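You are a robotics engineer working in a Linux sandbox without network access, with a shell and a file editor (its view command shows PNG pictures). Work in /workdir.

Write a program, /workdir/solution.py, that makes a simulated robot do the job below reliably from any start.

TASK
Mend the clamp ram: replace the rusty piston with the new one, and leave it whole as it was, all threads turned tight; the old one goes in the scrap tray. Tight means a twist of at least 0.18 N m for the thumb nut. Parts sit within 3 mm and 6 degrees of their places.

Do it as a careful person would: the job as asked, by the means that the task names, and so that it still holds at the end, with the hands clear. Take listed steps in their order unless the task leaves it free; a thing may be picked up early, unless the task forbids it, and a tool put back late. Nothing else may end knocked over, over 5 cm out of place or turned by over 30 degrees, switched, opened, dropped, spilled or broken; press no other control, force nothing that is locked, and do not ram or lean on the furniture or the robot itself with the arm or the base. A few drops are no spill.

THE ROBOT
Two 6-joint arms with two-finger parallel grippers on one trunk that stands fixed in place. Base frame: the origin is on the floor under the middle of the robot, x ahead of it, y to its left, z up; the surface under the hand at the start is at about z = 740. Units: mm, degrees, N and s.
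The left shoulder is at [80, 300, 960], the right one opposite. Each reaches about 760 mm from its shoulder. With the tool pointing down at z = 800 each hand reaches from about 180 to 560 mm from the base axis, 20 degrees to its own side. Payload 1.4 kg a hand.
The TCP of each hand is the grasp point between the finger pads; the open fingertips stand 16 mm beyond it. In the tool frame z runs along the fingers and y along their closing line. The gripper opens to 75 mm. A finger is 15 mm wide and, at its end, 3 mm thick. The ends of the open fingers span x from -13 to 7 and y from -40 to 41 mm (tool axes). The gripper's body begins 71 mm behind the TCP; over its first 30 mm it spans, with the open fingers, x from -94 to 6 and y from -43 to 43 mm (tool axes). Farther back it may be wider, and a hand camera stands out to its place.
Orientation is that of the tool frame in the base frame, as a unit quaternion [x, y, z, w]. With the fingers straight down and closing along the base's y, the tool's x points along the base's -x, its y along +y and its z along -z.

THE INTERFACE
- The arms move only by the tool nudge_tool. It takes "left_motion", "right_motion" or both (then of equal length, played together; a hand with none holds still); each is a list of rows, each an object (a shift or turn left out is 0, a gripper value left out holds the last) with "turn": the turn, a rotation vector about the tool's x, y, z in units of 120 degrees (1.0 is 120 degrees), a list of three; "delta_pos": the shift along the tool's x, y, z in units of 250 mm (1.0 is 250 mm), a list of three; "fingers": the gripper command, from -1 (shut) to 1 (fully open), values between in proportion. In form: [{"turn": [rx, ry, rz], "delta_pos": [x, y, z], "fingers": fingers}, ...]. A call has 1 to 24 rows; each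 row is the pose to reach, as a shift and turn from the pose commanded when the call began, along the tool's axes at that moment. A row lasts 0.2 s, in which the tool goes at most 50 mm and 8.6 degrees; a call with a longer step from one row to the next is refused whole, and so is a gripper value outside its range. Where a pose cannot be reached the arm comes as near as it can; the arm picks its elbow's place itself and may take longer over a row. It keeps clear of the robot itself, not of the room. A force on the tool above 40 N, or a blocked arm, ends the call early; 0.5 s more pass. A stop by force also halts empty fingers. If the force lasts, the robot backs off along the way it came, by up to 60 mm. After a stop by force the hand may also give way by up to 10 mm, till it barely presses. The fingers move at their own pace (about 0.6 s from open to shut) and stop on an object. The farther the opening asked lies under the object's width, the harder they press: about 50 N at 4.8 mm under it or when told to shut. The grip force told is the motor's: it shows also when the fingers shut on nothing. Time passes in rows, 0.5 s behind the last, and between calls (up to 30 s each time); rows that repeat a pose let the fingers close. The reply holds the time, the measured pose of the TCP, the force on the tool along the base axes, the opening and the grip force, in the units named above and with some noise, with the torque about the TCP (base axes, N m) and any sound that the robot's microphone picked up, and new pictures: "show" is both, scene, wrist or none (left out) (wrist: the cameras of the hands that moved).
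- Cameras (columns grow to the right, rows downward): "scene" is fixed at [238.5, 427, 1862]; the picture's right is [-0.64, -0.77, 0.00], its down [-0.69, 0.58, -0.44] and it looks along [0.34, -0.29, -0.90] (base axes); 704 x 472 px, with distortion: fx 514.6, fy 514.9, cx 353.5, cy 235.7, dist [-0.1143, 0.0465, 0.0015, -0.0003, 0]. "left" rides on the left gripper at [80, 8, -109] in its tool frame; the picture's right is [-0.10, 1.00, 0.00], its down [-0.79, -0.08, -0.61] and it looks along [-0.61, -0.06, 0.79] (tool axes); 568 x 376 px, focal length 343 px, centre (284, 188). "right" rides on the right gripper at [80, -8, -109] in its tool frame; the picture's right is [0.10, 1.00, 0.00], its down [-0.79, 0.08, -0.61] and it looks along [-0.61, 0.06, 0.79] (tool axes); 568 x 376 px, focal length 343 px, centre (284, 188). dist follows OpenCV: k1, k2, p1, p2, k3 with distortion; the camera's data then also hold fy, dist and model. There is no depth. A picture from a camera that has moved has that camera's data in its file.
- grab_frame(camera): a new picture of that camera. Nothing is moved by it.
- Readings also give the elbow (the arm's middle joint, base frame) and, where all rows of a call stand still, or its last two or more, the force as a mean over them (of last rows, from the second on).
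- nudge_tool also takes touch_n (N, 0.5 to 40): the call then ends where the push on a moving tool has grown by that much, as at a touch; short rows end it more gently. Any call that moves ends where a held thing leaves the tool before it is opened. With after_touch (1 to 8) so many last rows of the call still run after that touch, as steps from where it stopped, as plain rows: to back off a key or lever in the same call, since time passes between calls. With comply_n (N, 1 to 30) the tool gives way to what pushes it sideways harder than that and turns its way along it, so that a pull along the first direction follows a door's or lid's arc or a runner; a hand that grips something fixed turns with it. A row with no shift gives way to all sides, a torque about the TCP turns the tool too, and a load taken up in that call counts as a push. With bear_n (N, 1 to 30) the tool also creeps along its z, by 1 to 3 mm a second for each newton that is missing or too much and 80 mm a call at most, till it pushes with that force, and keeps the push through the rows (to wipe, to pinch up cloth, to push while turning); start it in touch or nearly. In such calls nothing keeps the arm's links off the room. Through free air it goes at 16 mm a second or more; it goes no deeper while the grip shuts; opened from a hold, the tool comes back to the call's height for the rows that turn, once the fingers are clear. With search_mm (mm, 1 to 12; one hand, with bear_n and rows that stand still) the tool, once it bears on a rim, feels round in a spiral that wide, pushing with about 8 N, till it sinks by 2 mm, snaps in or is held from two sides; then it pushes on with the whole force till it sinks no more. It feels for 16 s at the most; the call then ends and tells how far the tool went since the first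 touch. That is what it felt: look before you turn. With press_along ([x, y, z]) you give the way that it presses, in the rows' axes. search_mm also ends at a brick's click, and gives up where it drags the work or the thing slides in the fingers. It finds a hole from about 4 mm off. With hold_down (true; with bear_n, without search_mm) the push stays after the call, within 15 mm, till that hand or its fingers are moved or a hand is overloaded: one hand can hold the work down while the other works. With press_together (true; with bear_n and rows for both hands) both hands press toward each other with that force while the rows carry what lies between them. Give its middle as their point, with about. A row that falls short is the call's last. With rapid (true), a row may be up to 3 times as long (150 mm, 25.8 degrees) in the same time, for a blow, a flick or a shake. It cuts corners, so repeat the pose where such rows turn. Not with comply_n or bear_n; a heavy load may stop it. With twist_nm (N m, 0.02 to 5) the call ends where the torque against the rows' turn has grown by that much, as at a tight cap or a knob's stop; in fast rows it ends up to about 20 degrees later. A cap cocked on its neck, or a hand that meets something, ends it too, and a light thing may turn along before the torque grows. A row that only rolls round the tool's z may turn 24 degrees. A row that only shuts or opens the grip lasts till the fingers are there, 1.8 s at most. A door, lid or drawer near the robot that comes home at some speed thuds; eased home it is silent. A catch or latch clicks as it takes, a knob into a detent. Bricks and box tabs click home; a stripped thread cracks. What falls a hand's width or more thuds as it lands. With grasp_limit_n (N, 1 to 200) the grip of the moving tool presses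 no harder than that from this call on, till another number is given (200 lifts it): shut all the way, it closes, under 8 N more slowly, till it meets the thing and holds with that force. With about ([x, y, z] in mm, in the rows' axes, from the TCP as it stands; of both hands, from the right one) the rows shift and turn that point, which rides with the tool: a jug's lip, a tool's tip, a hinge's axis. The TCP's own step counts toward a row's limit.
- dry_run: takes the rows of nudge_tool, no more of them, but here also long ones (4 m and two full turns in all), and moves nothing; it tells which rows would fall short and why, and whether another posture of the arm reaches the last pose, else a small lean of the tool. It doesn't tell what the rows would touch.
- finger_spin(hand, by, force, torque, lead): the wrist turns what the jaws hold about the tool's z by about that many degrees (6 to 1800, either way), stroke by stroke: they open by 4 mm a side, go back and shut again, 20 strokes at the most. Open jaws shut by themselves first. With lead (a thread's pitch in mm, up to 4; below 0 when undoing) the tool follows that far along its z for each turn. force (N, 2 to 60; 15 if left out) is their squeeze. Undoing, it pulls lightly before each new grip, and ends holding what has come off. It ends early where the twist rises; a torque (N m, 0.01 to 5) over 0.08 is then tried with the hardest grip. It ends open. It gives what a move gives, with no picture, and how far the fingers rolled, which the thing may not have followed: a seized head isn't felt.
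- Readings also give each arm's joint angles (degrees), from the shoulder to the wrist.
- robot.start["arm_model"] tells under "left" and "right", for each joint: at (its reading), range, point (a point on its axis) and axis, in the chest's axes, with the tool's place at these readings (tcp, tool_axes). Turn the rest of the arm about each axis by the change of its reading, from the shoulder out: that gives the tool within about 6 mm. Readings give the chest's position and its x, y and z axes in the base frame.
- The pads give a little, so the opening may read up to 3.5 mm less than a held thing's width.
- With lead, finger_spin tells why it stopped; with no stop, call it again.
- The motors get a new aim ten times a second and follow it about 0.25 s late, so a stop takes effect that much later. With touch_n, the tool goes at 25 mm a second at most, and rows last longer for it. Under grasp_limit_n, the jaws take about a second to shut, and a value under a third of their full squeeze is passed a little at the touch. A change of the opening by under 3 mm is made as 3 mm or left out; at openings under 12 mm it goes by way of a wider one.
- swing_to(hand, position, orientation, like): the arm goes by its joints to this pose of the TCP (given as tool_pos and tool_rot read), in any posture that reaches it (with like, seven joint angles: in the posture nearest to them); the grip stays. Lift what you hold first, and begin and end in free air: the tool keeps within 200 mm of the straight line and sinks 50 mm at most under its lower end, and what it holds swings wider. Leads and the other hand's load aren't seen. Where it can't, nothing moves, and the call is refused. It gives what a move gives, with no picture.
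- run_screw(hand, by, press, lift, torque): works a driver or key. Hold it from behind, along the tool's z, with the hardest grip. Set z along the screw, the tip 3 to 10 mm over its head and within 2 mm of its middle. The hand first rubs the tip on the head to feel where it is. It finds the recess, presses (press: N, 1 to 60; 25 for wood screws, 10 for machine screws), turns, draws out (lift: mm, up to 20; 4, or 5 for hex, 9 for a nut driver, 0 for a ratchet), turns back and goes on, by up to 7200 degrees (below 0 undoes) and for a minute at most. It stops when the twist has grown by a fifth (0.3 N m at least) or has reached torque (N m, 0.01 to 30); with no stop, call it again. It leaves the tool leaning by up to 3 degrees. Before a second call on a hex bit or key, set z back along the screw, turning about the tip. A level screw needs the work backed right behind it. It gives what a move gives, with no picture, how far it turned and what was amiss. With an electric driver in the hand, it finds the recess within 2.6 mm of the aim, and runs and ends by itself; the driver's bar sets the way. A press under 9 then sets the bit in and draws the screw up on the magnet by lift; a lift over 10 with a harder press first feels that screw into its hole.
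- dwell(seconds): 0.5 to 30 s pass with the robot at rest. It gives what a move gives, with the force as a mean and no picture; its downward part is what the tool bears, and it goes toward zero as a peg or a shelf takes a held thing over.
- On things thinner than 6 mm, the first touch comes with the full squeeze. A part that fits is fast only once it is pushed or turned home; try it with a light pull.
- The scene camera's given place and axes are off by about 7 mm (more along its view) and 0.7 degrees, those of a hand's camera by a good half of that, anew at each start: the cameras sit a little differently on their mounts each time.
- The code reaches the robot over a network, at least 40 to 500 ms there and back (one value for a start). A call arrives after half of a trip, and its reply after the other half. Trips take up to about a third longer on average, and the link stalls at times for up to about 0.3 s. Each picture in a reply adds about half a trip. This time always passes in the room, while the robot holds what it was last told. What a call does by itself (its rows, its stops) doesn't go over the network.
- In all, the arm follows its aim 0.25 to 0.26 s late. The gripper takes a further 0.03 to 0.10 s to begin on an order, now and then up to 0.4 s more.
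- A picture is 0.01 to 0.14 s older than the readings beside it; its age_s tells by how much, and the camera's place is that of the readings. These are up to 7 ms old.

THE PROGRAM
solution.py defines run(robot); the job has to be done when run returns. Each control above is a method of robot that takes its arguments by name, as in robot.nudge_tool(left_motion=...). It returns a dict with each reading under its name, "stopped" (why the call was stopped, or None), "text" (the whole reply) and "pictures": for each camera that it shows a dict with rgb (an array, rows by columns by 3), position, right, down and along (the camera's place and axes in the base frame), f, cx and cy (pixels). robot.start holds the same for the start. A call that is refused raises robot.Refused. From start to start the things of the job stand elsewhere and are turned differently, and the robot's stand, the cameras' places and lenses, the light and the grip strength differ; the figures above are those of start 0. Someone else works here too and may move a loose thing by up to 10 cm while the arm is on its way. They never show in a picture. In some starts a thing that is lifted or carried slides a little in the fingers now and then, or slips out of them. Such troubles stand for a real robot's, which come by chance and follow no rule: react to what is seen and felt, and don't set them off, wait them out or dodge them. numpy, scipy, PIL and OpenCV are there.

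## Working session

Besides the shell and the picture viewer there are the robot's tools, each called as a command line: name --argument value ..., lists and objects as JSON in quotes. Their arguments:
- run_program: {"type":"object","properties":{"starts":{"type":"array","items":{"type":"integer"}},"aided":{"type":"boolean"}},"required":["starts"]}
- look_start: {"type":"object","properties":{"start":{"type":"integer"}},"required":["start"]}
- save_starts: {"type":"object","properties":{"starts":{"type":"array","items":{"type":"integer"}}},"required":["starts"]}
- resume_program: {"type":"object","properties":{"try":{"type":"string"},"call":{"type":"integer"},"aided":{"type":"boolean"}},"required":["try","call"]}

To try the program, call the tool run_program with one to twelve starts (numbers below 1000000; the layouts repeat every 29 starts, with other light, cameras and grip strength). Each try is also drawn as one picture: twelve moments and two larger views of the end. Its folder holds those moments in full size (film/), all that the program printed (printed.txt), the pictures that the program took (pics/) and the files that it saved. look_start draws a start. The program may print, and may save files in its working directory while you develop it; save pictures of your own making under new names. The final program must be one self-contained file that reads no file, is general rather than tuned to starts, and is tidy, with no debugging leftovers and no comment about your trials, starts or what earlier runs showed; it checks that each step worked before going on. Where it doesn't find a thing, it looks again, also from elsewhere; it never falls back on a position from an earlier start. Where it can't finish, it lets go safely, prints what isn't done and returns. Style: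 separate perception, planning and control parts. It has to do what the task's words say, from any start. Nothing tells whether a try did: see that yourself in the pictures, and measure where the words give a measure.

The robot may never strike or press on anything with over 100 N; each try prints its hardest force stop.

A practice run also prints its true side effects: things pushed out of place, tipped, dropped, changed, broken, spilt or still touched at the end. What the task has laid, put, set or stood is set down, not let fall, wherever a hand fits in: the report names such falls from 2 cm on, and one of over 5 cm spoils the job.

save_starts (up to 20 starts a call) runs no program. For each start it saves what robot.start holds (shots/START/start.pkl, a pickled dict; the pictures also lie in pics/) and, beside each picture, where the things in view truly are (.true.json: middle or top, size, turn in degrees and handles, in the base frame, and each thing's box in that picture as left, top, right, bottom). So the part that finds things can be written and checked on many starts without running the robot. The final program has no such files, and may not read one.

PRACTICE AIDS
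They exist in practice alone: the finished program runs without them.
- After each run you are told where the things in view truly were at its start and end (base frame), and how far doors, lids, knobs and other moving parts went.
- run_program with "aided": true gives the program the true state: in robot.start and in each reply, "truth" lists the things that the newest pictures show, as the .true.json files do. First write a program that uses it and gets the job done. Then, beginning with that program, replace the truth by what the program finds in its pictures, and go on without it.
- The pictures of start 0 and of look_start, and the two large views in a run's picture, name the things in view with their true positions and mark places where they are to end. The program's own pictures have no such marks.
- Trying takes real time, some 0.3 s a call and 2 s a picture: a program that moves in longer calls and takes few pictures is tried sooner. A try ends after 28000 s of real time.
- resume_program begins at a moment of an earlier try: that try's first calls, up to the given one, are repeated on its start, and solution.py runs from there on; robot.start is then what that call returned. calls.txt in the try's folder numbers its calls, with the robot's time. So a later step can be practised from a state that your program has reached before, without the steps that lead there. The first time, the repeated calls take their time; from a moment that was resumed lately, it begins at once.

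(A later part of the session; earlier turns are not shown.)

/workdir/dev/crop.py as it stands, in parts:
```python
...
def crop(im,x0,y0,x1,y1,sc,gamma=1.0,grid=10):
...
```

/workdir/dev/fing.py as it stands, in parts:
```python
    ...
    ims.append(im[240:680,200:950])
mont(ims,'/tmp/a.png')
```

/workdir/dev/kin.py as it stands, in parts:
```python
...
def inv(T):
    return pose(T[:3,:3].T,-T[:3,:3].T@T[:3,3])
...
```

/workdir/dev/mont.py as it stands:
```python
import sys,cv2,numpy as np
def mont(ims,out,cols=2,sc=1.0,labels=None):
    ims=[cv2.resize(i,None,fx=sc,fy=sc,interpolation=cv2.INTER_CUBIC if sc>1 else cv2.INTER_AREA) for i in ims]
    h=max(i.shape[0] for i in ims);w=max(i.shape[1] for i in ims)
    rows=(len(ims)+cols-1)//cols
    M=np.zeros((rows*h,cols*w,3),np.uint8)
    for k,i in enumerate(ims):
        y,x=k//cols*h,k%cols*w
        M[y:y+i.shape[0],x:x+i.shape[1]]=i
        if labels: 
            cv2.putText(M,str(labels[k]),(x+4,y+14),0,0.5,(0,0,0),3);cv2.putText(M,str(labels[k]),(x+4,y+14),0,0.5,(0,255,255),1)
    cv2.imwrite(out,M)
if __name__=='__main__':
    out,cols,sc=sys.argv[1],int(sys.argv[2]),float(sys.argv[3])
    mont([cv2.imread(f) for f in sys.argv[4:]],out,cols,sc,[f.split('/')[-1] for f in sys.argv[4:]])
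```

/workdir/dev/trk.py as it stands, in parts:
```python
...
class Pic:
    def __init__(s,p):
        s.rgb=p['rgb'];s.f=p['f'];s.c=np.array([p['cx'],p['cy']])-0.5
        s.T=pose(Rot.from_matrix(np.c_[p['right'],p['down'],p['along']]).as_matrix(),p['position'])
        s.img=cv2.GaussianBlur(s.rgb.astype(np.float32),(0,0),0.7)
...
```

```bash
cd /workdir/dev; cat > a_geom.py <<'E'
"""Mend the clamp ram: strip it, swap the rusty piston for the new one, and build it up again.

All places are kept in the ram's own frame (origin under its middle, on the board; y along its head).
The hand cameras fit solid models to their pictures, which both finds the parts and calibrates the arms.
"""
import cv2
import numpy as np
from scipy.spatial.transform import Rotation

# ======================================================================================================
# Geometry
# ======================================================================================================

UP = np.array([0.0, 0.0, 1.0])


def turn(vector):
    """Rotation matrix of a rotation vector given in degrees."""
    return cv2.Rodrigues(np.radians(np.asarray(vector, float)))[0]


def turn_vector(R):
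    return np.degrees(Rotation.from_matrix(R).as_rotvec())


def pose(R=None, p=(0, 0, 0)):
    T = np.eye(4)
    if R is not None:
        T[:3, :3] = R
    T[:3, 3] = p
    return T


def inverse(T):
    return pose(T[:3, :3].T, -T[:3, :3].T @ T[:3, 3])


def apply(T, points):
    return np.asarray(points, float) @ T[:3, :3].T + T[:3, 3]


def shifted(T, shift):
    return pose(T[:3, :3], T[:3, 3] + shift)


def twist_pose(x):
    return pose(turn(x[3:]), x[:3])


def difference(A, B):
    """Shift (mm) and turn (degrees) that take pose B to pose A, along the outer frame's axes."""
    return np.r_[A[:3, 3] - B[:3, 3], turn_vector(A[:3, :3] @ B[:3, :3].T)]


def moved(T, x):
    return pose(turn(x[3:]) @ T[:3, :3], T[:3, 3] + x[:3])


def length(v):
    return float(np.linalg.norm(v))


def wrap(angle, period=360.0):
    return (angle + period / 2) % period - period / 2


def heading_of(T):
    return float(np.degrees(np.arctan2(T[1, 0], T[0, 0])))


def tilt_of(T):
    return float(np.degrees(np.arccos(np.clip(T[2, 2], -1, 1))))


def hand_axes(heading, lean=0.0):
    """Fingers down with the camera behind them, facing `heading`, tips swung forward by `lean`."""
    return turn([0, 0, heading]) @ turn([0, -lean, 0]) @ np.diag([-1.0, 1.0, -1.0])


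def ramp(x, low, high):
    return np.clip((x - low) / (high - low), 0, 1)


class Solid:
    """An upright box or cylinder of one colour. The edges of a `blind` solid are not looked for."""

    def __init__(self, is_round, centre, half, heights, colour, blind=False):
        self.is_round, self.colour, self.blind = is_round, colour, blind
        self.centre = np.array([centre[0], centre[1], sum(heights) / 2])
        self.half = np.array([half[0], half[1], (heights[1] - heights[0]) / 2])

    def distance(self, points):
        d = np.abs(points - self.centre) - self.half
        if self.is_round:
            d = np.c_[np.linalg.norm(points[:, :2] - self.centre[:2], axis=1) - self.half[0], d[:, 2]]
        return np.linalg.norm(np.maximum(d, 0), axis=1) + np.minimum(d.max(1), 0)

    def entry(self, origin, rays):
        """Depth (infinite at a miss) and face number where each ray enters the solid."""
        o = origin - self.centre
        with np.errstate(all="ignore"):
            a, b = (-self.half - o) / rays, (self.half - o) / rays
            near, far = np.minimum(a, b), np.maximum(a, b)
            if self.is_round:
                square, mixed = (rays[:, :2] ** 2).sum(1), rays[:, :2] @ o[:2]
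                root = np.sqrt(mixed ** 2 - square * (o[:2] @ o[:2] - self.half[0] ** 2))
                near[:, :2], far[:, :2] = ((-mixed - root) / square)[:, None], ((root - mixed) / square)[:, None]
            depth = near.max(1)
            return np.where((depth < far.min(1)) & (depth > 0), depth, np.inf), near.argmax(1)

    def edges(self, eye, gap):
        """Points `gap` apart on the edges and on the outline seen from `eye`, and their tangents."""
        points, tangents, lines = [], [], []
        if self.is_round:
            radius = self.half[0]
            t = np.linspace(0, 2 * np.pi, max(12, int(2 * np.pi * radius / gap)), endpoint=False)
            for z in (-self.half[2], self.half[2]):
                points.append(np.c_[radius * np.cos(t), radius * np.sin(t), np.full(len(t), z)])
                tangents.append(np.c_[-np.sin(t), np.cos(t), 0 * t])
            e = eye[:2] - self.centre[:2]
            if length(e) > radius:
                for side in (-1, 1):
                    a = np.arctan2(e[1], e[0]) + side * np.arccos(radius / length(e))
                    lines.append((radius * np.array([np.cos(a), np.sin(a), 0]), 2))
        else:
            for axis in range(3):
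                for signs in ((0, 1, 1), (0, 1, -1), (0, -1, 1), (0, -1, -1)):
                    lines.append((np.roll(signs, axis) * self.half, axis))
        for middle, axis in lines:
            count = max(2, int(2 * self.half[axis] / gap))
            t = (2 * (np.arange(count) + 0.5) / count - 1) * self.half[axis]
            points.append(middle + np.outer(t, np.eye(3)[axis]))
            tangents.append(np.tile(np.eye(3)[axis], (count, 1)))
        return np.vstack(points) + self.centre, np.vstack(tangents)


def block(half_x, half_y, bottom, top, colour, at=(0, 0), blind=False):
    return Solid(False, at, (half_x, half_y), (bottom, top), colour, blind)


def drum(radius, bottom, top, colour, at=(0, 0), blind=False):
    return Solid(True, at, (radius, radius), (bottom, top), colour, blind)


E
cat > b_model.py <<'E'
# ======================================================================================================
# What the things are like (mm; each from its own foot)
# ======================================================================================================

STUD_Y, STUD_TOP, BARREL_TOP, BORE_FLOOR = 45.0, 127.0, 96.0, 30.0
HEAD_SPIGOT, HEAD_HEIGHT, NUT_HEIGHT, PAD_HEIGHT, PISTON_HEIGHT = 6.0, 20.8, 17.4, 25.0, 128.0
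HEAD_SEAT = BARREL_TOP - HEAD_SPIGOT
NUT_SEAT = HEAD_SEAT + HEAD_HEIGHT
ROD_TOP = BORE_FLOOR + PISTON_HEIGHT
PAD_SEAT = 144.3

BARREL = [block(53.6, 73.6, 0, 14.5, "blue"), block(26.3, 57.4, 14.5, 27.6, "blue"),
          drum(23.7, 27.6, BARREL_TOP, "steel"), block(10, 4, 16, 26, "brass", (36, 0), blind=True)]
for _s in (-1, 1):
    BARREL += [drum(2.8, 27.6, STUD_TOP, "steel", (0, _s * STUD_Y)),
               drum(4.1, 14.5, 18, "steel", (42.1, _s * 60)), drum(4.1, 14.5, 18, "steel", (-42.1, _s * 60)),
               block(6.5, 54.5, 0, 11.8, "dark", (_s * 61.5, 0), blind=True),
               block(39.5, 6.5, 0, 11.8, "dark", (0, _s * 81.5), blind=True)]
HEAD = [block(24.9, 57.4, HEAD_SPIGOT, HEAD_HEIGHT, "blue"), drum(19, 0, HEAD_SPIGOT, "blue", blind=True)]
NUT = [drum(7.2, 0, 6.7, "brass"), drum(12.7, 6.7, NUT_HEIGHT, "brass")]
PAD = [drum(14.7, 0, 16.1, "red"), drum(16.7, 16.1, 23.0, "red")]
PISTON = [drum(19, 0, 20, "steel"), drum(5.7, 20, PISTON_HEIGHT, "steel")]
TRAY = [block(55, 85, 0, 30, "yellow")]

# The hand cameras in the tool frame, and one finger's outline from its root to its tip and back.
MOUNT = {hand: pose(Rotation.from_matrix([[-0.0975 * side, -0.787, -0.6092], [0.9952, -0.077 * side, -0.0597 * side],
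                                          [0, -0.6121, 0.7908]]).as_matrix(), (80, 7.8 * side, -109.1))
         for hand, side in (("left", 1), ("right", -1))}
FINGER = np.array([[6, 23.49, -49], [6, 20.71, -42], [6, 16.49, -32], [6, 11.42, -20], [6, 7.36, -10], [6, 5.64, 0],
                   [6, 4.19, 8], [6, 2.74, 16], [6, -0.03, 16], [-4.78, -0.03, 16], [-12.74, 0.07, 8],
                   [-19.68, 0.17, 0], [-29.04, 0.9, -10], [-38.03, 1.5, -20], [-46.8, 2.07, -30]])
FINGER_TIP, FULL_OPENING = 16.0, 75.0


E
cat > c_see.py <<'E'
# ======================================================================================================
# Perception
# ======================================================================================================

VIVID = ("blue", "red", "brass", "yellow")


def likeness(rgb, colour):
    """How well pixels match a named colour, from 0 to 1."""
    r, g, b = rgb[..., 0], rgb[..., 1], rgb[..., 2]
    total = r + g + b + 20
    if colour == "blue":
        return ramp((b - r) / total, 0.06, 0.12)
    if colour == "red":
        return ramp((r - g) / total, 0.2, 0.3)
    if colour == "yellow":
        return ramp((g - b) / total, 0.2, 0.27)
    return ramp((g - b) / total, 0.08, 0.15) * ramp((r - b) / total, 0.1, 0.2)


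class Picture:
    """One camera picture. `hidden` marks the pixels that the hand itself covers."""

    def __init__(self, data):
        self.rgb = data["rgb"]
        self.image = cv2.GaussianBlur(self.rgb.astype(np.float32), (0, 0), 0.7)
        self.focal, self.middle = data["f"], np.array([data["cx"], data["cy"]]) - 0.5
        axes = Rotation.from_matrix(np.c_[data["right"], data["down"], data["along"]]).as_matrix()
        self.told_pose = pose(axes, data["position"])
        self.hidden = np.zeros(self.rgb.shape[:2], np.uint8)
        self.camera = self.tool = None

    def pixels(self, points):
        return self.focal * points[..., :2] / points[..., 2:] + self.middle

    def rays(self, pixels):
        return np.c_[(pixels - self.middle) / self.focal, np.ones(len(pixels))]

    def sample(self, pixels, image=None):
        return cv2.remap(self.image if image is None else image, pixels[..., 0].astype(np.float32),
                         pixels[..., 1].astype(np.float32), cv2.INTER_LINEAR, borderMode=cv2.BORDER_REPLICATE)

    def shows(self, pixels, border=4):
        height, width = self.hidden.shape
        inside = ((pixels > border) & (pixels < [width - 1 - border, height - 1 - border])).all(1)
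        inside[inside] = self.hidden[pixels[inside, 1].astype(int), pixels[inside, 0].astype(int)] == 0
        return inside

    def hide_hand(self, mount, opening):
        view = inverse(mount)
        for side in (1, -1):
            outline = np.vstack([[[6, 26, -75]], FINGER, [[-80, 2, -70], [6, 2, -75]]]) + [0, opening / 2, 0]
            cv2.fillPoly(self.hidden, [np.int32(np.round(self.pixels(apply(view, outline * [1, side, 1]))))], 1)
        body = [[8, -90, -57], [8, 90, -57], [8, 90, -90], [8, -90, -90]]
        cv2.fillPoly(self.hidden, [np.int32(self.pixels(apply(view, body)))], 1)
        self.hidden = cv2.dilate(self.hidden, cv2.getStructuringElement(cv2.MORPH_ELLIPSE, (9, 9)))


def cast(bodies, rays):
    """Depth and face (three numbers a solid, -1 for none) that rays meet. Bodies: (solids, pose in the camera)."""
    depth, face, number = np.full(len(rays), np.inf), np.full(len(rays), -1), 0
    for solids, T in bodies:
        origin, local = inverse(T)[:3, 3], rays @ T[:3, :3]
        for solid in solids:
            d, f = solid.entry(origin, local)
            nearer = d < depth
            depth[nearer], face[nearer] = d[nearer], 3 * number + f[nearer]
            number += 1
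    return depth, face


def colours_of(bodies, faces):
    return np.array([solid.colour for solids, _ in bodies for solid in solids] + ["none"])[faces // 3]


def normals(picture, points, tangents):
    along = picture.pixels(points + 0.1 * tangents) - picture.pixels(points)
    size = np.linalg.norm(along, axis=1) + 1e-9
    return np.c_[-along[:, 1], along[:, 0]] / size[:, None], size > 0.02 * picture.focal / points[:, 2]


def visible_edges(picture, targets, others, gap):
    """The targets' edge points in view: place, normal in the picture, and the colours on either side."""
    points, tangents, owners, number = [], [], [], 0
    for solids, T in targets:
        for solid in solids:
            if not solid.blind:
                p, t = solid.edges(inverse(T)[:3, 3], gap)
                points.append(apply(T, p))
                tangents.append(t @ T[:3, :3].T)
                owners.append(np.full(len(p), number))
            number += 1
    points, tangents, owners = np.vstack(points), np.vstack(tangents), np.concatenate(owners)
    keep = points[:, 2] > 30
    keep[keep] = picture.shows(picture.pixels(points[keep]))
    points, owners = points[keep], owners[keep]
    normal, usable = normals(picture, points, tangents[keep])
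    probes = np.vstack([picture.pixels(points) + step * normal for step in (0, -0.4, 0.4, -2.2, 2.2)])
    depth, face = (a.reshape(5, -1) for a in cast(targets + others, picture.rays(probes)))
    keep = (usable & (depth[0] > points[:, 2] - 0.7) & (face[1] != face[2]) & (face[1] == face[3])
            & (face[2] == face[4]) & ((face[1] // 3 == owners) | (face[2] // 3 == owners)))
    return points[keep], normal[keep], colours_of(targets + others, face[1:3, keep])


def seek_edges(picture, pixels, normal, colours, reach):
    """Offset along each normal to the likeliest edge within `reach` pixels, and how much it is trusted."""
    steps = np.arange(-reach - 2.5, reach + 2.6, 0.5)
    line = pixels[:, None] + steps[None, :, None] * normal[:, None]
    aside = np.c_[normal[:, 1], -normal[:, 0]][:, None]
    profile = (picture.sample(line - aside) + picture.sample(line) + picture.sample(line + aside)) / 3
    slope = np.linalg.norm(profile[:, 2:] - profile[:, :-2], axis=2)
    before, after, steps = profile[:, 1:-9], profile[:, 9:-1], steps[5:-5]
    left, peak, right = slope[:, 3:-5], slope[:, 4:-4], slope[:, 5:-3]
    trust = np.where((colours[0] == "finger")[:, None], ramp(after.sum(2) - before.sum(2), 10, 40), 1.0)
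    for colour in VIVID:
        first, second = (colours[0] == colour)[:, None], (colours[1] == colour)[:, None]
        if first.any() or second.any():
            a, b = likeness(before, colour), likeness(after, colour)
            trust *= np.where(first, a, 1 - 0.8 * a * second) * np.where(second, b, 1 - 0.8 * b * first)
    merit = np.minimum(peak, 25) ** 0.7 * trust * np.exp(-0.5 * (steps / reach) ** 2)
    merit *= (peak >= left) & (peak > right) & (peak > 4)
    best = np.arange(len(pixels)), merit.argmax(1)
    offset = steps[best[1]] + 0.25 * (left - right)[best] / np.minimum((left - 2 * peak + right)[best], -1e-6)
    weight = (merit[best] > 0) * trust[best] * ramp(peak[best], 3, 14)
    return np.where(weight > 0, offset, 0), weight


class Fit:
    """Result of an edge fit: the correction (in the camera's frame), and how much of the outline supports it."""

    def __init__(self, correction, found, sought, spread):
        self.correction, self.found, self.spread = correction, found, spread
        self.share = found / max(sought, 1)


def fit_edges(picture, edges_at, frame, sigma, reaches, start=None):
    """Move edges onto the picture's. `edges_at(correction)` lists them; `sigma` is the leeway along `frame`'s axes."""
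    x = np.zeros(6) if start is None else np.array(start, float)
    prior = np.diag(np.asarray(sigma, float) ** -2.0)
    found, sought, information = 0, 0, prior
    for reach in reaches:
        now = frame @ twist_pose(x)
        points, normal, colours = edges_at(now @ inverse(frame))
        if len(points) < 8:
            found = 0
            break
        offset, weight = seek_edges(picture, picture.pixels(points), normal, colours, reach)
        depth = points[:, 2:]
        gradient = np.c_[normal, -(normal * points[:, :2] / depth).sum(1)] * picture.focal / depth
        J = np.c_[gradient @ frame[:3, :3], np.radians(np.cross(points - now[:3, 3], gradient)) @ frame[:3, :3]]
        step = np.zeros(6)
        for scale in (0.6, 0.5, 0.35, 0.25, 0.25, 0.25):
            miss = offset - J @ step
            w = weight / (1 + (miss / max(scale * reach, 0.7)) ** 2) ** 2 * min(1.0, (3 / reach) ** 2)
            information = J.T @ (J * w[:, None]) + prior
            step = np.linalg.solve(information, J.T @ (w * offset) - prior @ x)
        x = np.r_[x[:3] + step[:3], turn_vector(turn(step[3:]) @ turn(x[3:]))]
        found, sought = int(((np.abs(offset - J @ step) < 0.9) & (weight > 0.2)).sum()), len(points)
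    return Fit(frame @ twist_pose(x) @ inverse(frame), found, sought, np.sqrt(np.diag(np.linalg.inv(information))))


def fit_bodies(picture, targets, others, frame, sigma, reaches=(8, 5, 3, 2, 2), start=None, gap=2.5):
    """Fit the targets as one rigid group; the others only hide them."""
    def edges_at(correction):
        return visible_edges(picture, [(solids, correction @ T) for solids, T in targets], others, gap)
    return fit_edges(picture, edges_at, frame, sigma, reaches, start)


def colour_shift(picture, targets, others, reach):
    """The shift in the picture (pixels) at which the targets' colours match it best."""
    cell = 4
    height, width = np.array(picture.hidden.shape) // cell
    u, v = np.meshgrid(np.arange(width) * cell + 1.5, np.arange(height) * cell + 1.5)
    _, face = cast(targets + others, picture.rays(np.c_[u.ravel(), v.ravel()]))
    face[face // 3 >= sum(len(solids) for solids, _ in targets)] = -1
    colours = colours_of(targets, face).reshape(u.shape)
    small = cv2.resize(picture.image, (width, height), interpolation=cv2.INTER_AREA)
    shown = 1 - cv2.resize(picture.hidden, (width, height), interpolation=cv2.INTER_NEAREST)
    pad = reach // cell
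    merit = -1e-3 * np.hypot(*np.mgrid[-pad:pad + 1, -pad:pad + 1])
    for colour, worth in (("blue", 1), ("red", 3), ("brass", 1), ("yellow", 1)):
        if (colours == colour).sum() > 3:
            seen = np.pad((likeness(small, colour) - 0.4) * shown, pad).astype(np.float32)
            merit += worth * cv2.matchTemplate(seen, (colours == colour).astype(np.float32), cv2.TM_CCORR)
    row, column = np.unravel_index(merit.argmax(), merit.shape)
    return np.array([column - pad, row - pad]) * float(cell)


def find_mount(picture, mount, opening):
    """Where the camera really sits on the hand, from the outline of the fingers. Returns it with the fit."""
    t = np.array([0.15, 0.38, 0.62, 0.85])[:, None]
    line = np.vstack([a + (b - a) * t for a, b in zip(FINGER, FINGER[1:])]) + [0, opening / 2, 0]
    along = np.repeat(np.diff(FINGER, axis=0), len(t), axis=0)
    points = np.vstack([line, line * [1, -1, 1]])
    tangents = np.vstack([along, -along * [1, -1, 1]])
    tangents /= np.linalg.norm(tangents, axis=1)[:, None]
    view = inverse(mount)

    shape = np.zeros(picture.hidden.shape, np.float32)
    for half in np.split(picture.pixels(apply(view, points)), 2):
        cv2.fillPoly(shape, [np.int32(half)], 1)
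    shape -= cv2.GaussianBlur(shape, (0, 0), 5)
    shape[int(picture.middle[1]) + 80:] = 0
    darkness = np.pad(-np.log(picture.image.mean(2) + 10), 36, mode="edge")
    merit = cv2.matchTemplate(darkness, shape - shape.mean(), cv2.TM_CCORR)
    row, column = np.unravel_index(merit.argmax(), merit.shape)
    start = np.r_[column - 36, row - 36, 0, 0, 0, 0] * view[2, 3] / picture.focal

    def edges_at(correction):
        T = correction @ view
        p = apply(T, points)
        keep = picture.shows(picture.pixels(p)) & (picture.pixels(p)[:, 1] < picture.middle[1] + 110)
        return p[keep], normals(picture, p, tangents @ T[:3, :3].T)[0][keep], np.full((2, keep.sum()), "finger")
    fit = fit_edges(picture, edges_at, np.eye(4), [12, 12, 12, 0.9, 0.9, 0.9], (12, 8, 6, 4, 3, 2, 2), start)
    return inverse(fit.correction @ view), fit


E
cat > t1.py <<'E'
exec(open('a_geom.py').read()+open('b_model.py').read()+open('c_see.py').read())
import pickle,time
np.set_printoptions(suppress=True,linewidth=200,precision=2)
V,xs,X0=pickle.load(open('fing.pkl','rb'));E=[]
t=time.time()
for i in range(29):
    s=pickle.load(open(f'../shots/{i}/start.pkl','rb'))
    for k,h in enumerate(('left','right')):
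        X,f=find_mount(Picture(s['pictures'][h]),MOUNT[h],s[h+'_grip_width'])
        x=xs[2*i+k];Y=pose(X0[h][:3,:3]@turn(np.degrees(x[3:]/100)),X0[h][:3,3]+x[:3])
        E.append(np.r_[difference(inverse(X),inverse(Y)),f.share])
E=np.array(E);print(np.abs(E).max(0),E.std(0),np.sort(E[:,6])[:8],time.time()-t)
E
python3 t1.py
```

```text
[2.71 1.55 8.96 0.21 0.38 0.21 1.  ] [0.53 0.32 1.82 0.07 0.13 0.06 0.03] [0.89 0.89 0.92 0.92 0.92 0.92 0.93 0.93] 1.9396953582763672
```

```bash
cd /workdir/dev; cat >> t1.py <<'E'
for k in np.argsort(-np.abs(E[:,2]))[:7]: print(k//2,k%2,E[k],xs[k])
s=pickle.load(open(f'../shots/3/start.pkl','rb'));print(find_mount(Picture(s['pictures']['left']),MOUNT['left'],75)[1].spread)
E
python3 t1.py
```

```text
[2.71 1.55 8.96 0.21 0.38 0.21 1.  ] [0.53 0.32 1.82 0.07 0.13 0.06 0.03] [0.89 0.89 0.92 0.92 0.92 0.92 0.93 0.93] 1.4578893184661865
12 1 [ 2.71  1.28 -8.96  0.12  0.14  0.21  0.98] [ 1.25  7.    4.18 -0.25  0.43  0.49]
10 0 [-2.15  1.45 -8.06 -0.19 -0.14 -0.05  0.92] [-3.33 -3.05  1.27 -0.09 -0.03 -0.22]
19 0 [-2.11  1.55 -7.53 -0.11 -0.06 -0.08  0.99] [-6.22 -4.38  0.07 -0.36 -0.17 -0.15]
14 1 [ 0.05  0.03 -0.09  0.01 -0.06  0.04  1.  ] [-3.92 -0.61  7.15 -0.03 -0.14 -0.47]
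25 0 [ 0.12 -0.01  0.09 -0.01 -0.24  0.11  0.93] [ 2.51  1.38 -4.96 -0.04  0.15 -0.51]
21 0 [ 0.07  0.    0.08 -0.05 -0.18  0.06  0.89] [ 1.57  1.64 -3.23  0.28  0.26  0.13]
1 0 [-0.02 -0.   -0.07  0.07  0.02 -0.02  1.  ] [-3.46  0.75  7.17 -0.29  0.11  0.12]
[0.89 0.38 0.29 0.18 0.32 0.15]
```

```bash
cd /workdir/dev; cat > d_plan.py <<'E'
# ======================================================================================================
# Planning
# ======================================================================================================

JOINTS = [0, 1, 3, 4, 5, 6]


class Kinematics:
    """The arm as its motors read it, in the base frame."""

    def __init__(self, start, hand):
        model, chest = start["arm_model"][hand], pose(np.array(start["chest axes"]).T, start["chest position"])
        self.rest = np.array(model["at"])[JOINTS]
        self.low, self.high = np.array(model["range"])[JOINTS].T
        self.points = apply(chest, np.array(model["point"])[JOINTS])
        axes = np.array(model["axis"])[JOINTS] @ chest[:3, :3].T
        self.axes = axes / np.linalg.norm(axes, axis=1)[:, None]
        self.tool = chest @ pose(Rotation.from_matrix(np.array(model["tool_axes"]).T).as_matrix(), model["tcp"])

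    def chain(self, q):
        """Tool pose, and its change (mm and degrees) for each degree of each joint."""
        R, p, points, axes = np.eye(3), np.zeros(3), np.empty((6, 3)), np.empty((6, 3))
        for i in range(6):
            points[i], axes[i] = R @ self.points[i] + p, R @ self.axes[i]
            R = R @ turn(self.axes[i] * (q[i] - self.rest[i]))
            p = points[i] - R @ self.points[i]
        T = pose(R, p) @ self.tool
        return T, np.vstack([np.radians(np.cross(axes, T[:3, 3] - points)).T, axes.T])

    def forward(self, q):
        return self.chain(q)[0]

    def guess(self, T):
        """Joint angles of the usual elbow-up posture, roughly."""
        reach = T[:3, 3] - 200 * T[:3, 2] - 44 * T[:3, 0] - self.points[0]
        bearing = np.degrees(np.arctan2(reach[1], reach[0]))
        q = self.rest.copy()
        q[0] = bearing * self.axes[0, 2]
        q[5] = np.clip(wrap(heading_of(T[:, 1:]) - 90 - bearing) * self.axes[5, 2], -110, 110)
        return q

    def solve(self, T, q=None):
        """Joint angles for a tool pose, and what is left of the error."""
        q, weight, last = np.array(self.guess(T) if q is None else q, float), np.array([1, 1, 1, 3.5, 3.5, 3.5]), np.inf
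        for _ in range(40):
            now, J = self.chain(q)
            error, J = difference(T, now) * weight, J * weight[:, None]
            if length(error) < 0.01 or abs(last - length(error)) < 0.002:
                break
            last = length(error)
            step = np.linalg.solve(J.T @ J + 0.02 * np.eye(6), J.T @ error)
            q = np.clip(q + step * min(1, 25 / np.abs(step).max()), self.low, self.high)
        return q, length(error)


class Calibration:
    """The arm as it truly stands in the ram's frame: joint offsets and a base pose, fitted to sightings."""

    SIGMA = np.array([2, 2, 2, 3, 3, 3, 15, 15, 15, 1.5, 1.5, 4.0])

    def __init__(self, kinematics, base):
        self.kinematics, self.nominal, self.base = kinematics, base, base
        self.x, self.sightings, self.local = np.zeros(12), [], None

    def base_at(self, x):
        shoulder = pose(p=self.kinematics.points[1])
        return self.nominal @ shoulder @ twist_pose(x[6:]) @ inverse(shoulder)

    def add(self, q, tool, spread):
        """Take in that the tool was seen at `tool` while the joints read `q`."""
        self.sightings = [s for s in self.sightings if np.abs(s[0] - q).max() > 4][-24:]
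        self.sightings.append((q, tool, np.hypot(spread, [0.8, 0.8, 0.8, 0.15, 0.15, 0.15])))

        def misses(x):
            base = self.base_at(x)
            return np.concatenate([difference(base @ self.kinematics.forward(q + x[:6]), T) / sigma
                                   for q, T, sigma in self.sightings] + [x / self.SIGMA])
        for _ in range(2):
            miss = misses(self.x)
            J = np.array([(misses(self.x + step) - miss) / 0.01 for step in 0.01 * np.eye(12)]).T
            self.x = self.x - np.linalg.lstsq(J, miss, rcond=None)[0]
        self.base, self.local = self.base_at(self.x), None
        self.local = tool[:3, 3], difference(tool, self.forward(q))

    def local_error(self, T):
        """What the last sighting leaves unexplained; it fades with distance."""
        if self.local is None:
            return np.zeros(6)
        return self.local[1] * np.exp(-(length(T[:3, 3] - self.local[0]) / 120) ** 2)

    def forward(self, q):
        T = self.base @ self.kinematics.forward(q + self.x[:6])
        return moved(T, self.local_error(T))

    def jacobian(self, q):
        J = self.kinematics.chain(q + self.x[:6])[1]
        return np.vstack([self.base[:3, :3] @ J[:3], self.base[:3, :3] @ J[3:]])

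    def solve(self, T, q=None):
        """Joint readings that put the tool at T, and their margin to the limits (below 0: out of reach)."""
        goal = inverse(self.base) @ moved(T, -self.local_error(T))
        true, error = self.kinematics.solve(goal, None if q is None else q + self.x[:6])
        q = true - self.x[:6]
        margins = np.minimum(q - self.kinematics.low, self.kinematics.high - q)
        margins[2] -= 25
        return q, (margins.min() if error < 0.3 else -error)


E
cat > e_arm.py <<'E'
# ======================================================================================================
# Control
# ======================================================================================================


class Setback(Exception):
    """A step did not work; the job looks again and goes on from what it finds."""


class Arm:
    """One arm, moved in the ram's frame."""

    DRAG = np.array([0.25, 0.5, 0.45, 0.35, 0.35, 0.3])

    def __init__(self, robot, hand, base):
        self.robot, self.hand = robot, hand
        self.kinematics = Kinematics(robot.start, hand)
        self.model = Calibration(self.kinematics, base)
        self.mount = MOUNT[hand]
        self.take(robot.start)
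        self.aim = self.q

    def take(self, reply):
        """Keep the readings of a reply."""
        name, self.reply = self.hand + "_", reply
        read = pose(Rotation.from_quat(reply[name + "tool_rot"]).as_matrix(), reply[name + "tool_pos"])
        self.q = self.kinematics.solve(read, np.array(reply[name + "joint angles"])[JOINTS])[0]
        self.opening, self.squeeze = reply[name + "grip_width"], reply[name + "grip_force"]
        self.force = self.model.base[:3, :3] @ reply[name + "contact_force"]
        self.torque = self.model.base[:3, :3] @ reply[name + "torque"]

    @property
    def tool(self):
        return self.model.forward(self.q)

    def play(self, postures, opening=None, **options):
        """Run through joint postures, a row each. Returns why it ended early, or None."""
        for first in range(0, len(postures), 24):
            start, rows = inverse(self.kinematics.forward(self.aim)), []
            for q in postures[first:first + 24]:
                step = start @ self.kinematics.forward(q)
                rows.append({"turn": (turn_vector(step[:3, :3]) / 120).tolist(),
                             "delta_pos": (step[:3, 3] / 250).tolist()})
                if opening is not None:
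                    rows[-1]["fingers"] = float(np.clip(2 * opening / FULL_OPENING - 1, -1, 1))
                self.aim = q
            self.take(self.robot.nudge_tool(**{self.hand + "_motion": rows}, **options))
            dbg_call(self, 'nudge', options, opening, len(rows))  # DBG
            short = any("out of reach" in key for key in self.reply)
            if self.reply["stopped"] or short:
                self.aim = self.q
                return self.reply["stopped"] or "out of reach"
        return None

    def spaced(self, path, pace):
        """Postures along a path of postures, at most `pace` mm a row, easing in and out."""
        path = np.array([self.aim] + list(path))
        poses = [self.kinematics.forward(q) for q in path]
        steps = [difference(b, a) for a, b in zip(poses, poses[1:])]
        cost = np.array([max(length(s[:3]) / pace, length(s[3:]) / 6, np.abs(d).max() / 7, 1e-3)
                         for s, d in zip(steps, np.diff(path, axis=0))])
        marks = np.r_[0, np.cumsum(cost)]
        count = int(np.ceil(marks[-1])) + (2 if marks[-1] > 1.5 else 0)
        speeds = np.minimum(1, np.minimum(np.arange(1, count + 1), np.arange(count, 0, -1)) / 3)
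        at = np.cumsum(speeds) / speeds.sum() * marks[-1]
        return list(np.array([np.interp(at, marks, joint) for joint in path.T]).T)

    def line(self, goal):
        """Postures on the straight way from the aim to a pose."""
        start, q, path = self.model.forward(self.aim), self.aim, []
        way = difference(goal, start)
        count = int(max(length(way[:3]) / 12, length(way[3:]) / 5)) + 1
        for i in range(1, count + 1):
            q = self.model.solve(moved(start, way * i / count), q)[0]
            path.append(q)
        return path

    def go(self, goal, opening=None, pace=25, **options):
        return self.play(self.spaced(self.line(goal), pace), opening, **options)

    def grip(self, opening, **options):
        return self.play([self.aim] * 2, opening, **options)

    def picture(self):
        picture = Picture(self.robot.grab_frame(camera=self.hand)["pictures"][self.hand])
        picture.q = self.kinematics.solve(picture.told_pose @ inverse(MOUNT[self.hand]), self.q)[0]
        self.q = picture.q
        picture.hide_hand(self.mount, self.opening)
        picture.tool = self.tool
        picture.camera = picture.tool @ self.mount
        dbg_picture(self, picture)  # DBG
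        return picture

    def sight(self, picture, fixed, others=()):
        """Fit the ram (`fixed`: solids and poses in its frame) to a picture and calibrate by it."""
        view = inverse(picture.camera)
        targets, others = ([(solids, view @ T) for solids, T in bodies] for bodies in (fixed, others))
        frame = pose(view[:3, :3], inverse(self.mount)[:3, 3])
        known = len(self.model.sightings) > 1
        sigma = [4, 4, 4, 1, 1, 1] if known else [20, 20, 20, 4, 4, 4]
        fit = fit_bodies(picture, targets, others, frame, sigma) if known else None
        if fit is None or fit.share < 0.55:
            shift = np.r_[colour_shift(picture, targets, others, 80), 0] * view[2, 3] / picture.focal
            other = fit_bodies(picture, targets, others, frame, [20, 20, 20, 4, 4, 4], (14, 10, 7, 5, 3, 2, 2),
                               np.r_[frame[:3, :3].T @ shift, 0, 0, 0])
            fit = other if fit is None or other.found > fit.found else fit
        dbg_fit('ram', picture, fit, targets)  # DBG
        if fit.share < 0.45 or fit.found < 60:
            return False
        picture.camera = picture.camera @ inverse(fit.correction)
        dbg('   sight', self.hand, difference(picture.camera @ inverse(self.mount), picture.tool))  # DBG
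        picture.tool = picture.camera @ inverse(self.mount)
        self.model.add(picture.q, picture.tool, fit.spread)
        return True

    def settle(self, goal, point=(0, 0, 0), slack=(0.5, 1.0), tries=12):
        """Work the joints through their friction till the tool's `point` is within `slack` (sideways, in height)."""
        target = self.model.solve(goal, self.q)[0]
        for _ in range(tries):
            miss = apply(goal, point) - apply(self.tool, point)
            if length(miss[:2]) < slack[0] and abs(miss[2]) < slack[1]:
                return True
            step = target - self.q
            lead = np.where(np.abs(step) > 0.08, np.sign(step) * self.DRAG, 0)
            dbg('   settle', miss, step, self.aim - self.q)  # DBG
            self.play([target + lead])
        return False


E
cat > dbg.py <<'E'
import pickle,os,sys,time
np.set_printoptions(suppress=True,linewidth=220,precision=2)
DBG={'calls':0,'pics':[],'verbose':1,'truth':None}
def dbg(*a):
    print(*[round(float(x),2) if isinstance(x,(float,np.floating)) else x for x in a])
def dbg_call(arm,what,options,opening,n):
    r=arm.reply
    extra={k:v for k,v in r.items() if not(k.startswith(('left_','right_','chest')) or k in('text','pictures','truth','time','stopped') or 'allow' in k)}
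    if DBG['verbose'] or r['stopped'] or extra:
        dbg(f"[{DBG['calls']}]",r['time'],arm.hand[0],what,n,options or '',opening if opening is not None else '','p',np.round(arm.tool[:3,3],1),'F',np.round(arm.force,1),'Tz',arm.torque[2],'w',arm.opening,arm.squeeze,r['stopped'] or '',extra or '')
def dbg_picture(arm,p):
    p.n=DBG['calls'];DBG['pics'].append({'n':p.n,'hand':arm.hand,'opening':arm.opening,'mount':arm.mount,'camera':p.camera,'q':p.q,'fits':[],'truth':DBG['truth']})
def dbg_fit(name,p,fit,targets):
    if DBG['pics']: DBG['pics'][-1]['fits'].append((name,[([(s.is_round,s.centre,s.half,s.colour,s.blind) for s in so],fit.correction@T) for so,T in targets],fit.share,fit.found))
    dbg(f"[{DBG['calls']}]   fit",name,fit.share,fit.found,fit.spread)
class Spy:
    def __init__(s,r): s.r=r;s.start=r.start;s.Refused=r.Refused
    def __getattr__(s,n):
        f=getattr(s.r,n)
        def g(**k):
            o=f(**k)
            if n!='dry_run': DBG['calls']+=1
            if 'truth' in o: DBG['truth']=o['truth']
            return o
        return g
def dbg_save():
    pickle.dump(DBG['pics'],open('pics.pkl','wb'))
def truth(name):
    return [(np.array(t['centre']),t['yaw'],t['tilt']) for t in DBG['truth'] if t['name']==name]
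E
cat > x1.py <<'E'
def run(robot):
    robot=Spy(robot);DBG['truth']=robot.start['truth']
    try: exp(robot)
    finally: dbg_save()
def view(A,tgt,yaw,lean,dist):
    Rm=hand_axes(yaw,lean);cam=np.array(tgt)-Rm@np.array([-0.45,0,0.89])*dist
    return pose(Rm,cam-Rm@np.array([80,0,-109.]))
def exp(robot):
    c=truth('ram barrel')[0][0];c[2]=752;base=pose(p=-c)
    L=Arm(robot,'left',base);R=Arm(robot,'right',base)
    for A in(L,R):
        A.mount,f=find_mount(Picture(robot.start['pictures'][A.hand]),A.mount,A.opening);dbg(A.mount[:3,3],f.share)
    at=lambda y,z:pose(p=(0,y,z))
    ram=[(BARREL,at(0,0)),(HEAD,at(0,HEAD_SEAT)),(NUT,at(45,NUT_SEAT)),(NUT,at(-45,NUT_SEAT)),(PISTON,at(0,BORE_FLOOR)),(PAD,at(0,PAD_SEAT))]
    def look(A): p=A.picture();A.sight(p,ram);return p
    def rel(n): return [(t[0]-c,t[1],t[2]) for t in truth(n)]
    L.go(shifted(L.tool,[-30,0,100]))
    for v in((-20,20,330),(-60,0,290),(0,0,290)):
        L.go(view(L,(0,0,80),*v));look(L)
    R.go(shifted(R.tool,[-30,0,60]));R.go(view(R,(0,0,110),50,45,330));look(R)
    G=pose(hand_axes(-20,0),(0,0,PAD_SEAT+22))
    L.go(shifted(G,[0,0,30]),55);look(L)
    L.go(G,pace=10);L.settle(G);look(L)
    L.settle(G)
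    L.grip(0);look(L);R.picture()
    for dz in(4,8,12,16,22,30,40,50):
        L.go(shifted(G,[0,0,dz]),pace=3);R.picture();dbg(rel('rubber pad'),rel('rusty piston'),rel('ram barrel'))
    L.picture()
E
cat > mk.sh <<'E'
cat a_geom.py b_model.py c_see.py d_plan.py e_arm.py dbg.py "$@" > ../solution.py
E
sh mk.sh x1.py
```

```text
(no output)
```

run_program --starts '[12]' --aided true

```text
start 12: the program ran to its end; ended at 49 s after 49 calls; force stops 0; side effects: ram pad is still touched; picture: runs/007_start12/film.png
truly, at the start (base frame, mm): new piston middle [537.0, 231.0, 816.0], turned 134.0 degrees; ram head middle [385.0, 110.0, 852.0], turned -90.0 degrees; rubber pad middle [385.0, 110.0, 908.0], turned -90.0 degrees; thumb nut middle [385.0, 155.0, 871.0], turned -90.0 degrees; thumb nut middle [385.0, 65.0, 871.0], turned -90.0 degrees; ram scrap top [435.0, -190.0, 756.0], turned -90.0 degrees; scrap tray middle [435.0, -190.0, 767.0], turned -90.0 degrees; ram barrel middle [385.0, 110.0, 815.0], turned -90.0 degrees; ram kit board middle [455.0, 110.0, 752.0], turned -90.0 degrees; ram leaflet middle [746.0, 418.0, 873.0], turned -93.0 degrees
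truly, at the end (base frame, mm): new piston middle [537.0, 231.0, 816.0], turned 134.0 degrees; ram head middle [385.0, 110.0, 852.0], turned -90.0 degrees; rubber pad middle [386.0, 111.0, 961.0], turned -89.0 degrees; thumb nut middle [385.0, 155.0, 871.0], turned -90.0 degrees; thumb nut middle [385.0, 65.0, 871.0], turned -90.0 degrees; rusty piston middle [385.0, 110.0, 846.0], turned -90.0 degrees; ram scrap top [435.0, -190.0, 756.0], turned -90.0 degrees; ram barrel middle [385.0, 110.0, 815.0], turned -90.0 degrees; ram kit board middle [455.0, 110.0, 752.0], turned -90.0 degrees; scrap tray middle [435.0, -190.0, 767.0], turned -90.0 degrees
  -0.13  0.13  0.08] [-0.04  0.09 -0.55  0.22 -0.22  0.08]
[26] 32.7 l nudge 1   p [  0.9  -0.7 165.5] F [-3.1  2.4 -0.8] Tz 0.0 w 55.0 0.1  
   settle [-0.92  0.7   0.76] [ 0.02 -0.19  0.13  0.17  0.16  0.25] [ 0.27  0.31 -0.32 -0.18  0.51  0.55]
[27] 33.5 l nudge 1   p [ -2.4   1.3 164. ] F [ 5.1 -2.8  1.4] Tz -0.03 w 55.0 0.0  
   settle [ 2.44 -1.32  2.34] [-0.03  0.03 -0.68  0.07 -0.09 -0.26] [-0.03 -0.47 -0.23  0.42  0.26  0.04]
[28] 34.4 l nudge 1   p [ -0.2  -1.1 166.2] F [-3.9  2.8 -1.7] Tz -0.0 w 55.0 0.0  
   settle [0.17 1.09 0.13] [-0.03 -0.18  0.22 -0.11  0.34  0.2 ] [-0.03 -0.18 -0.23 -0.11 -0.01 -0.1 ]
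[29] 35.2 l nudge 1   p [  1.2  -0.7 166.2] F [ 2.4 -1.9  1.7] Tz 0.0 w 55.0 0.0  
[30] 36.4 l nudge 2  0 p [  0.6  -0.6 165.5] F [ 3.4 -2.1  1.2] Tz -0.04 w 32.2 57.1  
[31]   fit ram 0.64 265 [0.14 0.17 0.22 0.12 0.07 0.09]
   sight left [ 0.27  1.26  0.02 -0.04 -0.04  0.16]
[33] 38.2 l nudge 2   p [  0.    0.6 167.7] F [-2.6  1.4 -2.9] Tz 0.01 w 32.2 56.9  
[(array([  0.,   1., 159.]), -89.0, 1)] [(array([ 0.,  0., 94.]), -90.0, 0)] [(array([ 0.,  0., 63.]), -90.0, 0)]
[35] 39.4 l nudge 2   p [  0.    0.5 171.2] F [-2.6  2.  -0.8] Tz -0.02 w 32.2 57.5  
[(array([  0.,   1., 162.]), -89.0, 1)] [(array([ 0.,  0., 94.]), -90.0, 0)] [(array([ 0.,  0., 63.]), -90.0, 0)]
[37] 40.5 l nudge 2   p [ -0.1   0.5 175.5] F [-3.1  1.4 -3.9] Tz -0.01 w 32.2 57.2  
[(array([  0.,   1., 167.]), -89.0, 1)] [(array([ 0.,  0., 94.]), -90.0, 0)] [(array([ 0.,  0., 63.]), -90.0, 0)]
[39] 41.7 l nudge 2   p [  0.3   0.4 180.8] F [-2.4  1.4 -1.4] Tz 0.02 w 32.2 56.9  
[(array([  0.,   1., 172.]), -89.0, 1)] [(array([ 0.,  0., 94.]), -90.0, 0)] [(array([ 0.,  0., 63.]), -90.0, 0)]
[41] 43.3 l nudge 4   p [  1.4   0.3 188. ] F [-2.7  1.7 -1.3] Tz 0.09 w 32.2 57.1  
[(array([  1.,   0., 179.]), -89.0, 1)] [(array([ 0.,  0., 94.]), -90.0, 0)] [(array([ 0.,  0., 63.]), -90.0, 0)]
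[43] 45.0 l nudge 5   p [ -0.1   0.5 192.6] F [-2.   1.  -1.5] Tz -0.01 w 32.2 57.2  
[(array([  0.,   1., 184.]), -89.0, 1)] [(array([ 0.,  0., 94.]), -90.0, 0)] [(array([ 0.,  0., 63.]), -90.0, 0)]
[45] 47.0 l nudge 6   p [ -0.4   1.3 203.6] F [-2.6  2.  -1.9] Tz -0.0 w 32.2 57.0  
[(array([ -1.,   1., 195.]), -89.0, 1)] [(array([ 0.,  0., 94.]), -90.0, 0)] [(array([ 0.,  0., 63.]), -90.0, 0)]
[47] 48.9 l nudge 6   p [  0.9   0.  217.9] F [-4.2  2.8 -3.4] Tz -0.01 w 32.2 56.8  
[(array([  1.,   1., 209.]), -89.0, 1)] [(array([ 0.,  0., 94.]), -90.0, 0)] [(array([ 0.,  0., 63.]), -90.0, 0)]
```

```bash
cd /workdir/dev; cat > ov.py <<'E'
# ov.py run scale cols crop(x0,y0,x1,y1 or -) n1 n2 ... : overlays (upright)
exec(open('a_geom.py').read()+open('b_model.py').read()+open('c_see.py').read())
import sys,pickle,glob,json
from mont import mont
run=glob.glob(f'../runs/{sys.argv[1]}*')[0];sc=float(sys.argv[2]);cols=int(sys.argv[3]);crop=sys.argv[4]
try: P={p['n']:p for p in pickle.load(open(run+'/pics.pkl','rb'))}
except Exception: P={}
files=sorted(f for f in glob.glob(run+'/pics/*.png') if not f.split('/')[-1].startswith('000'))
ims=[];lab=[]
for a in sys.argv[5:]:
    n=int(a.rstrip('r'));p=P.get(n)
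    f=files[sorted(P).index(n)] if p and len(files)==len(P) else min(files,key=lambda f:abs(int(f.split('/')[-1].split('_')[0])-n))
    im=cv2.imread(f);d=json.load(open(f[:-3]+'json'));d['rgb']=im[...,::-1];pic=Picture(d)
    im=cv2.resize((255*(im/255)**.75).astype(np.uint8),None,fx=sc,fy=sc,interpolation=cv2.INTER_CUBIC)
    if p and a[-1]!='r':
        if 'mount' in p: pic.hide_hand(p['mount'],p['opening'])
        last={f[0]:f for f in p['fits']}
        for k,(name,bodies,sh,fo) in enumerate(last.values()):
            B=[]
            for so,T in bodies:
                S=[]
                for r,c,h,col,bl in so:
                    s=Solid(r,c,h,(c[2]-h[2],c[2]+h[2]),col,bl);S.append(s)
                B.append((S,T))
            pts=visible_edges(pic,B,[],2.0/sc)[0]
            for u,v in np.round((pic.pixels(pts)+.5)*sc-.5).astype(int):
                if 0<=v<im.shape[0] and 0<=u<im.shape[1]: im[v,u]=[(0,255,0),(255,0,255),(0,255,255),(255,255,0)][k%4]
    if crop!='-':
        x0,y0,x1,y1=[int(int(v)*sc) for v in crop.split(',')];im=im[y0:y1,x0:x1]
    ims.append(im if 'scene' in f else np.ascontiguousarray(im[::-1,::-1]));lab.append(a)
mont(ims,'/tmp/a.png',cols,1.0,lab)
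E
head -42 ../runs/007_start12/printed.txt | cut -c1-170; ls ../runs/007_start12/pics | grep png | tr '\n' ' '; python3 ov.py 007 1.6 3 130,0,440,300 13 31 32 42 48 49
```

```text
[  79.65    4.55 -104.82] 0.99
[ 76.9   -2.56 -97.22] 0.98
[1] 2.1 l nudge 7   p [-15.9 187.6 227.6] F [ 0.2  0.3 -1.6] Tz -0.02 w 75.0 0.1  
[2] 4.7 l nudge 10   p [-119.6   42.6  231.4] F [ 0.3  1.4 -0.3] Tz -0.09 w 75.0 0.0  
[3]   fit ram 0.74 564 [0.5  0.39 0.24 0.07 0.11 0.12]
   sight left [-0.44  6.27 -2.67  1.38  2.01  1.32]
[4] 8.1 l nudge 10   p [-27.8  43.7 230.1] F [-4.8  0.9 -1. ] Tz 0.03 w 75.0 0.0  
[5]   fit ram 0.75 358 [0.26 0.25 0.28 0.07 0.1  0.1 ]
   sight left [-0.26 -3.16  2.47  0.26 -0.32 -0.09]
[6] 12.0 l nudge 13   p [-48.2  -0.9 227.6] F [ 3.  -1.9  0.5] Tz -0.05 w 75.0 0.0  
[7]   fit ram 0.64 382 [0.39 0.24 0.35 0.09 0.1  0.11]
   sight left [ 1.13  1.08 -0.64 -0.01  0.07 -0.03]
[8] 14.1 r nudge 5   p [ -19.8 -412.8  186.6] F [-2.8  0.5 -3. ] Tz -0.04 w 75.0 0.0  
[9] 17.7 r nudge 14   p [-115.  -135.1  196.7] F [2.2 1.1 3.2] Tz -0.01 w 75.0 0.0  
[10]   fit ram 0.82 620 [0.52 0.43 0.31 0.09 0.1  0.14]
   sight right [ 4.54 -4.1  -2.   -2.92 -1.28  0.68]
[11] 20.2 l nudge 6  55 p [ -2.7  -0.8 197.5] F [-4.9  1.  -2.5] Tz 0.02 w 55.0 0.0  
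[12]   fit ram 0.67 284 [0.19 0.16 0.25 0.11 0.08 0.09]
   sight left [-0.11 -1.   -0.34 -0.04 -0.08  0.  ]
[13] 22.2 l nudge 5   p [  0.4  -1.7 171.3] F [-0.9 -0.3  0.6] Tz 0.03 w 55.0 0.1  
   settle [-0.36  1.69 -4.97] [-0.16  0.5   0.46 -0.33  0.   -0.29] [-0.16  0.5   0.46 -0.33  0.   -0.29]
[14] 23.1 l nudge 1   p [ -0.7   0.7 165.8] F [ 1.4 -1.2  1.2] Tz 0.0 w 55.0 0.1  
   settle [ 0.71 -0.74  0.52] [ 0.07  0.4  -0.71  0.48  0.05 -0.05] [-0.18  0.9  -0.26  0.13  0.05 -0.35]
[15] 23.9 l nudge 1   p [ -1.4   0.7 167.4] F [-5.4  2.4 -1. ] Tz -0.03 w 55.0 0.1  
   settle [ 1.38 -0.73 -1.13] [ 0.03  0.2  -0.1  -0.3   0.06 -0.1 ] [ 0.03  0.7  -0.55  0.05  0.06 -0.1 ]
[16] 24.7 l nudge 1   p [  0.1  -0.4 167.2] F [-0.6 -0.1 -0.3] Tz 0.01 w 55.0 0.1  
[17]   fit ram 0.72 311 [0.14 0.11 0.21 0.08 0.07 0.09]
   sight left [ 0.52  0.46 -0.22  0.05  0.08 -0.  ]
   settle [-0.77 -0.5  -0.68] [ 0.14 -0.    0.17 -0.09  0.06  0.11] [ 0.05  0.65 -0.45 -0.33  0.06 -0.28]
[18] 26.0 l nudge 1   p [ -1.1  -0.3 165.2] F [ 4.7 -2.8  2. ] Tz 0.02 w 55.0 0.1  
   settle [1.06 0.27 1.13] [-0.1   0.12 -0.46  0.3   0.09  0.13] [ 0.15  0.12 -0.01 -0.05  0.09  0.43]
[19] 26.9 l nudge 1   p [ -1.1   2.1 165.2] F [-3.   2.1 -0.3] Tz -0.02 w 55.0 0.0  
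   settle [ 1.05 -2.09  1.05] [ 0.12 -0.06 -0.23 -0.22 -0.24 -0.23] [-0.13  0.44 -0.68  0.13  0.11  0.07]
[20] 27.7 l nudge 1   p [ -0.8  -1.3 166.5] F [-4.4  3.6 -2.5] Tz 0.01 w 55.0 0.1  
   settle [ 0.76  1.28 -0.15] [-0.11  0.05 -0.04  0.04  0.3   0.12] [ 0.14  0.05 -0.49 -0.31 -0.05 -0.18]
[21] 28.5 l nudge 1   p [  0.5   1.3 166.4] F [-1.1  1.1 -0.1] Tz -0.01 w 55.0 0.1  
   settle [-0.53 -1.28 -0.07] [ 0.14  0.05 -0.06  0.01 -0.16  0.01] [-0.11  0.05 -0.06  0.01  0.19  0.31]
[22] 29.3 l nudge 1   p [ -0.5  -1.2 166.4] F [ 2.2 -1.   1.9] Tz -0.01 w 55.0 0.0  
   settle [ 0.47  1.19 -0.14] [-0.02  0.04 -0.02  0.07  0.41  0.09] [ 0.23  0.04 -0.02  0.07  0.06  0.09]
[23] 30.2 l nudge 1   p [ -0.2   0.5 166.3] F [-0.8  0.2 -0.6] Tz -0.03 w 55.0 0.0  
   settle [ 0.17 -0.48  0.02] [ 0.12 -0.04  0.03 -0.13  0.12 -0.12] [ 0.12 -0.04  0.03 -0.13  0.47  0.18]
[24] 31.0 l nudge 1   p [  1.2  -1.2 165.7] F [ 2.2 -1.3  0.8] Tz 0.01 w 55.0 0.0  
000_left.png 000_right.png 000_scene.png 003_left.png 006_left.png 008_left.png 012_right.png 015_left.png 020_left.png 037_left.png 038_right.png 040_right.png 042_right.png 044_right.png 047_right.png 049_right.png 051_right.png 054_right.png 056_right.png 057_left.png 
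```

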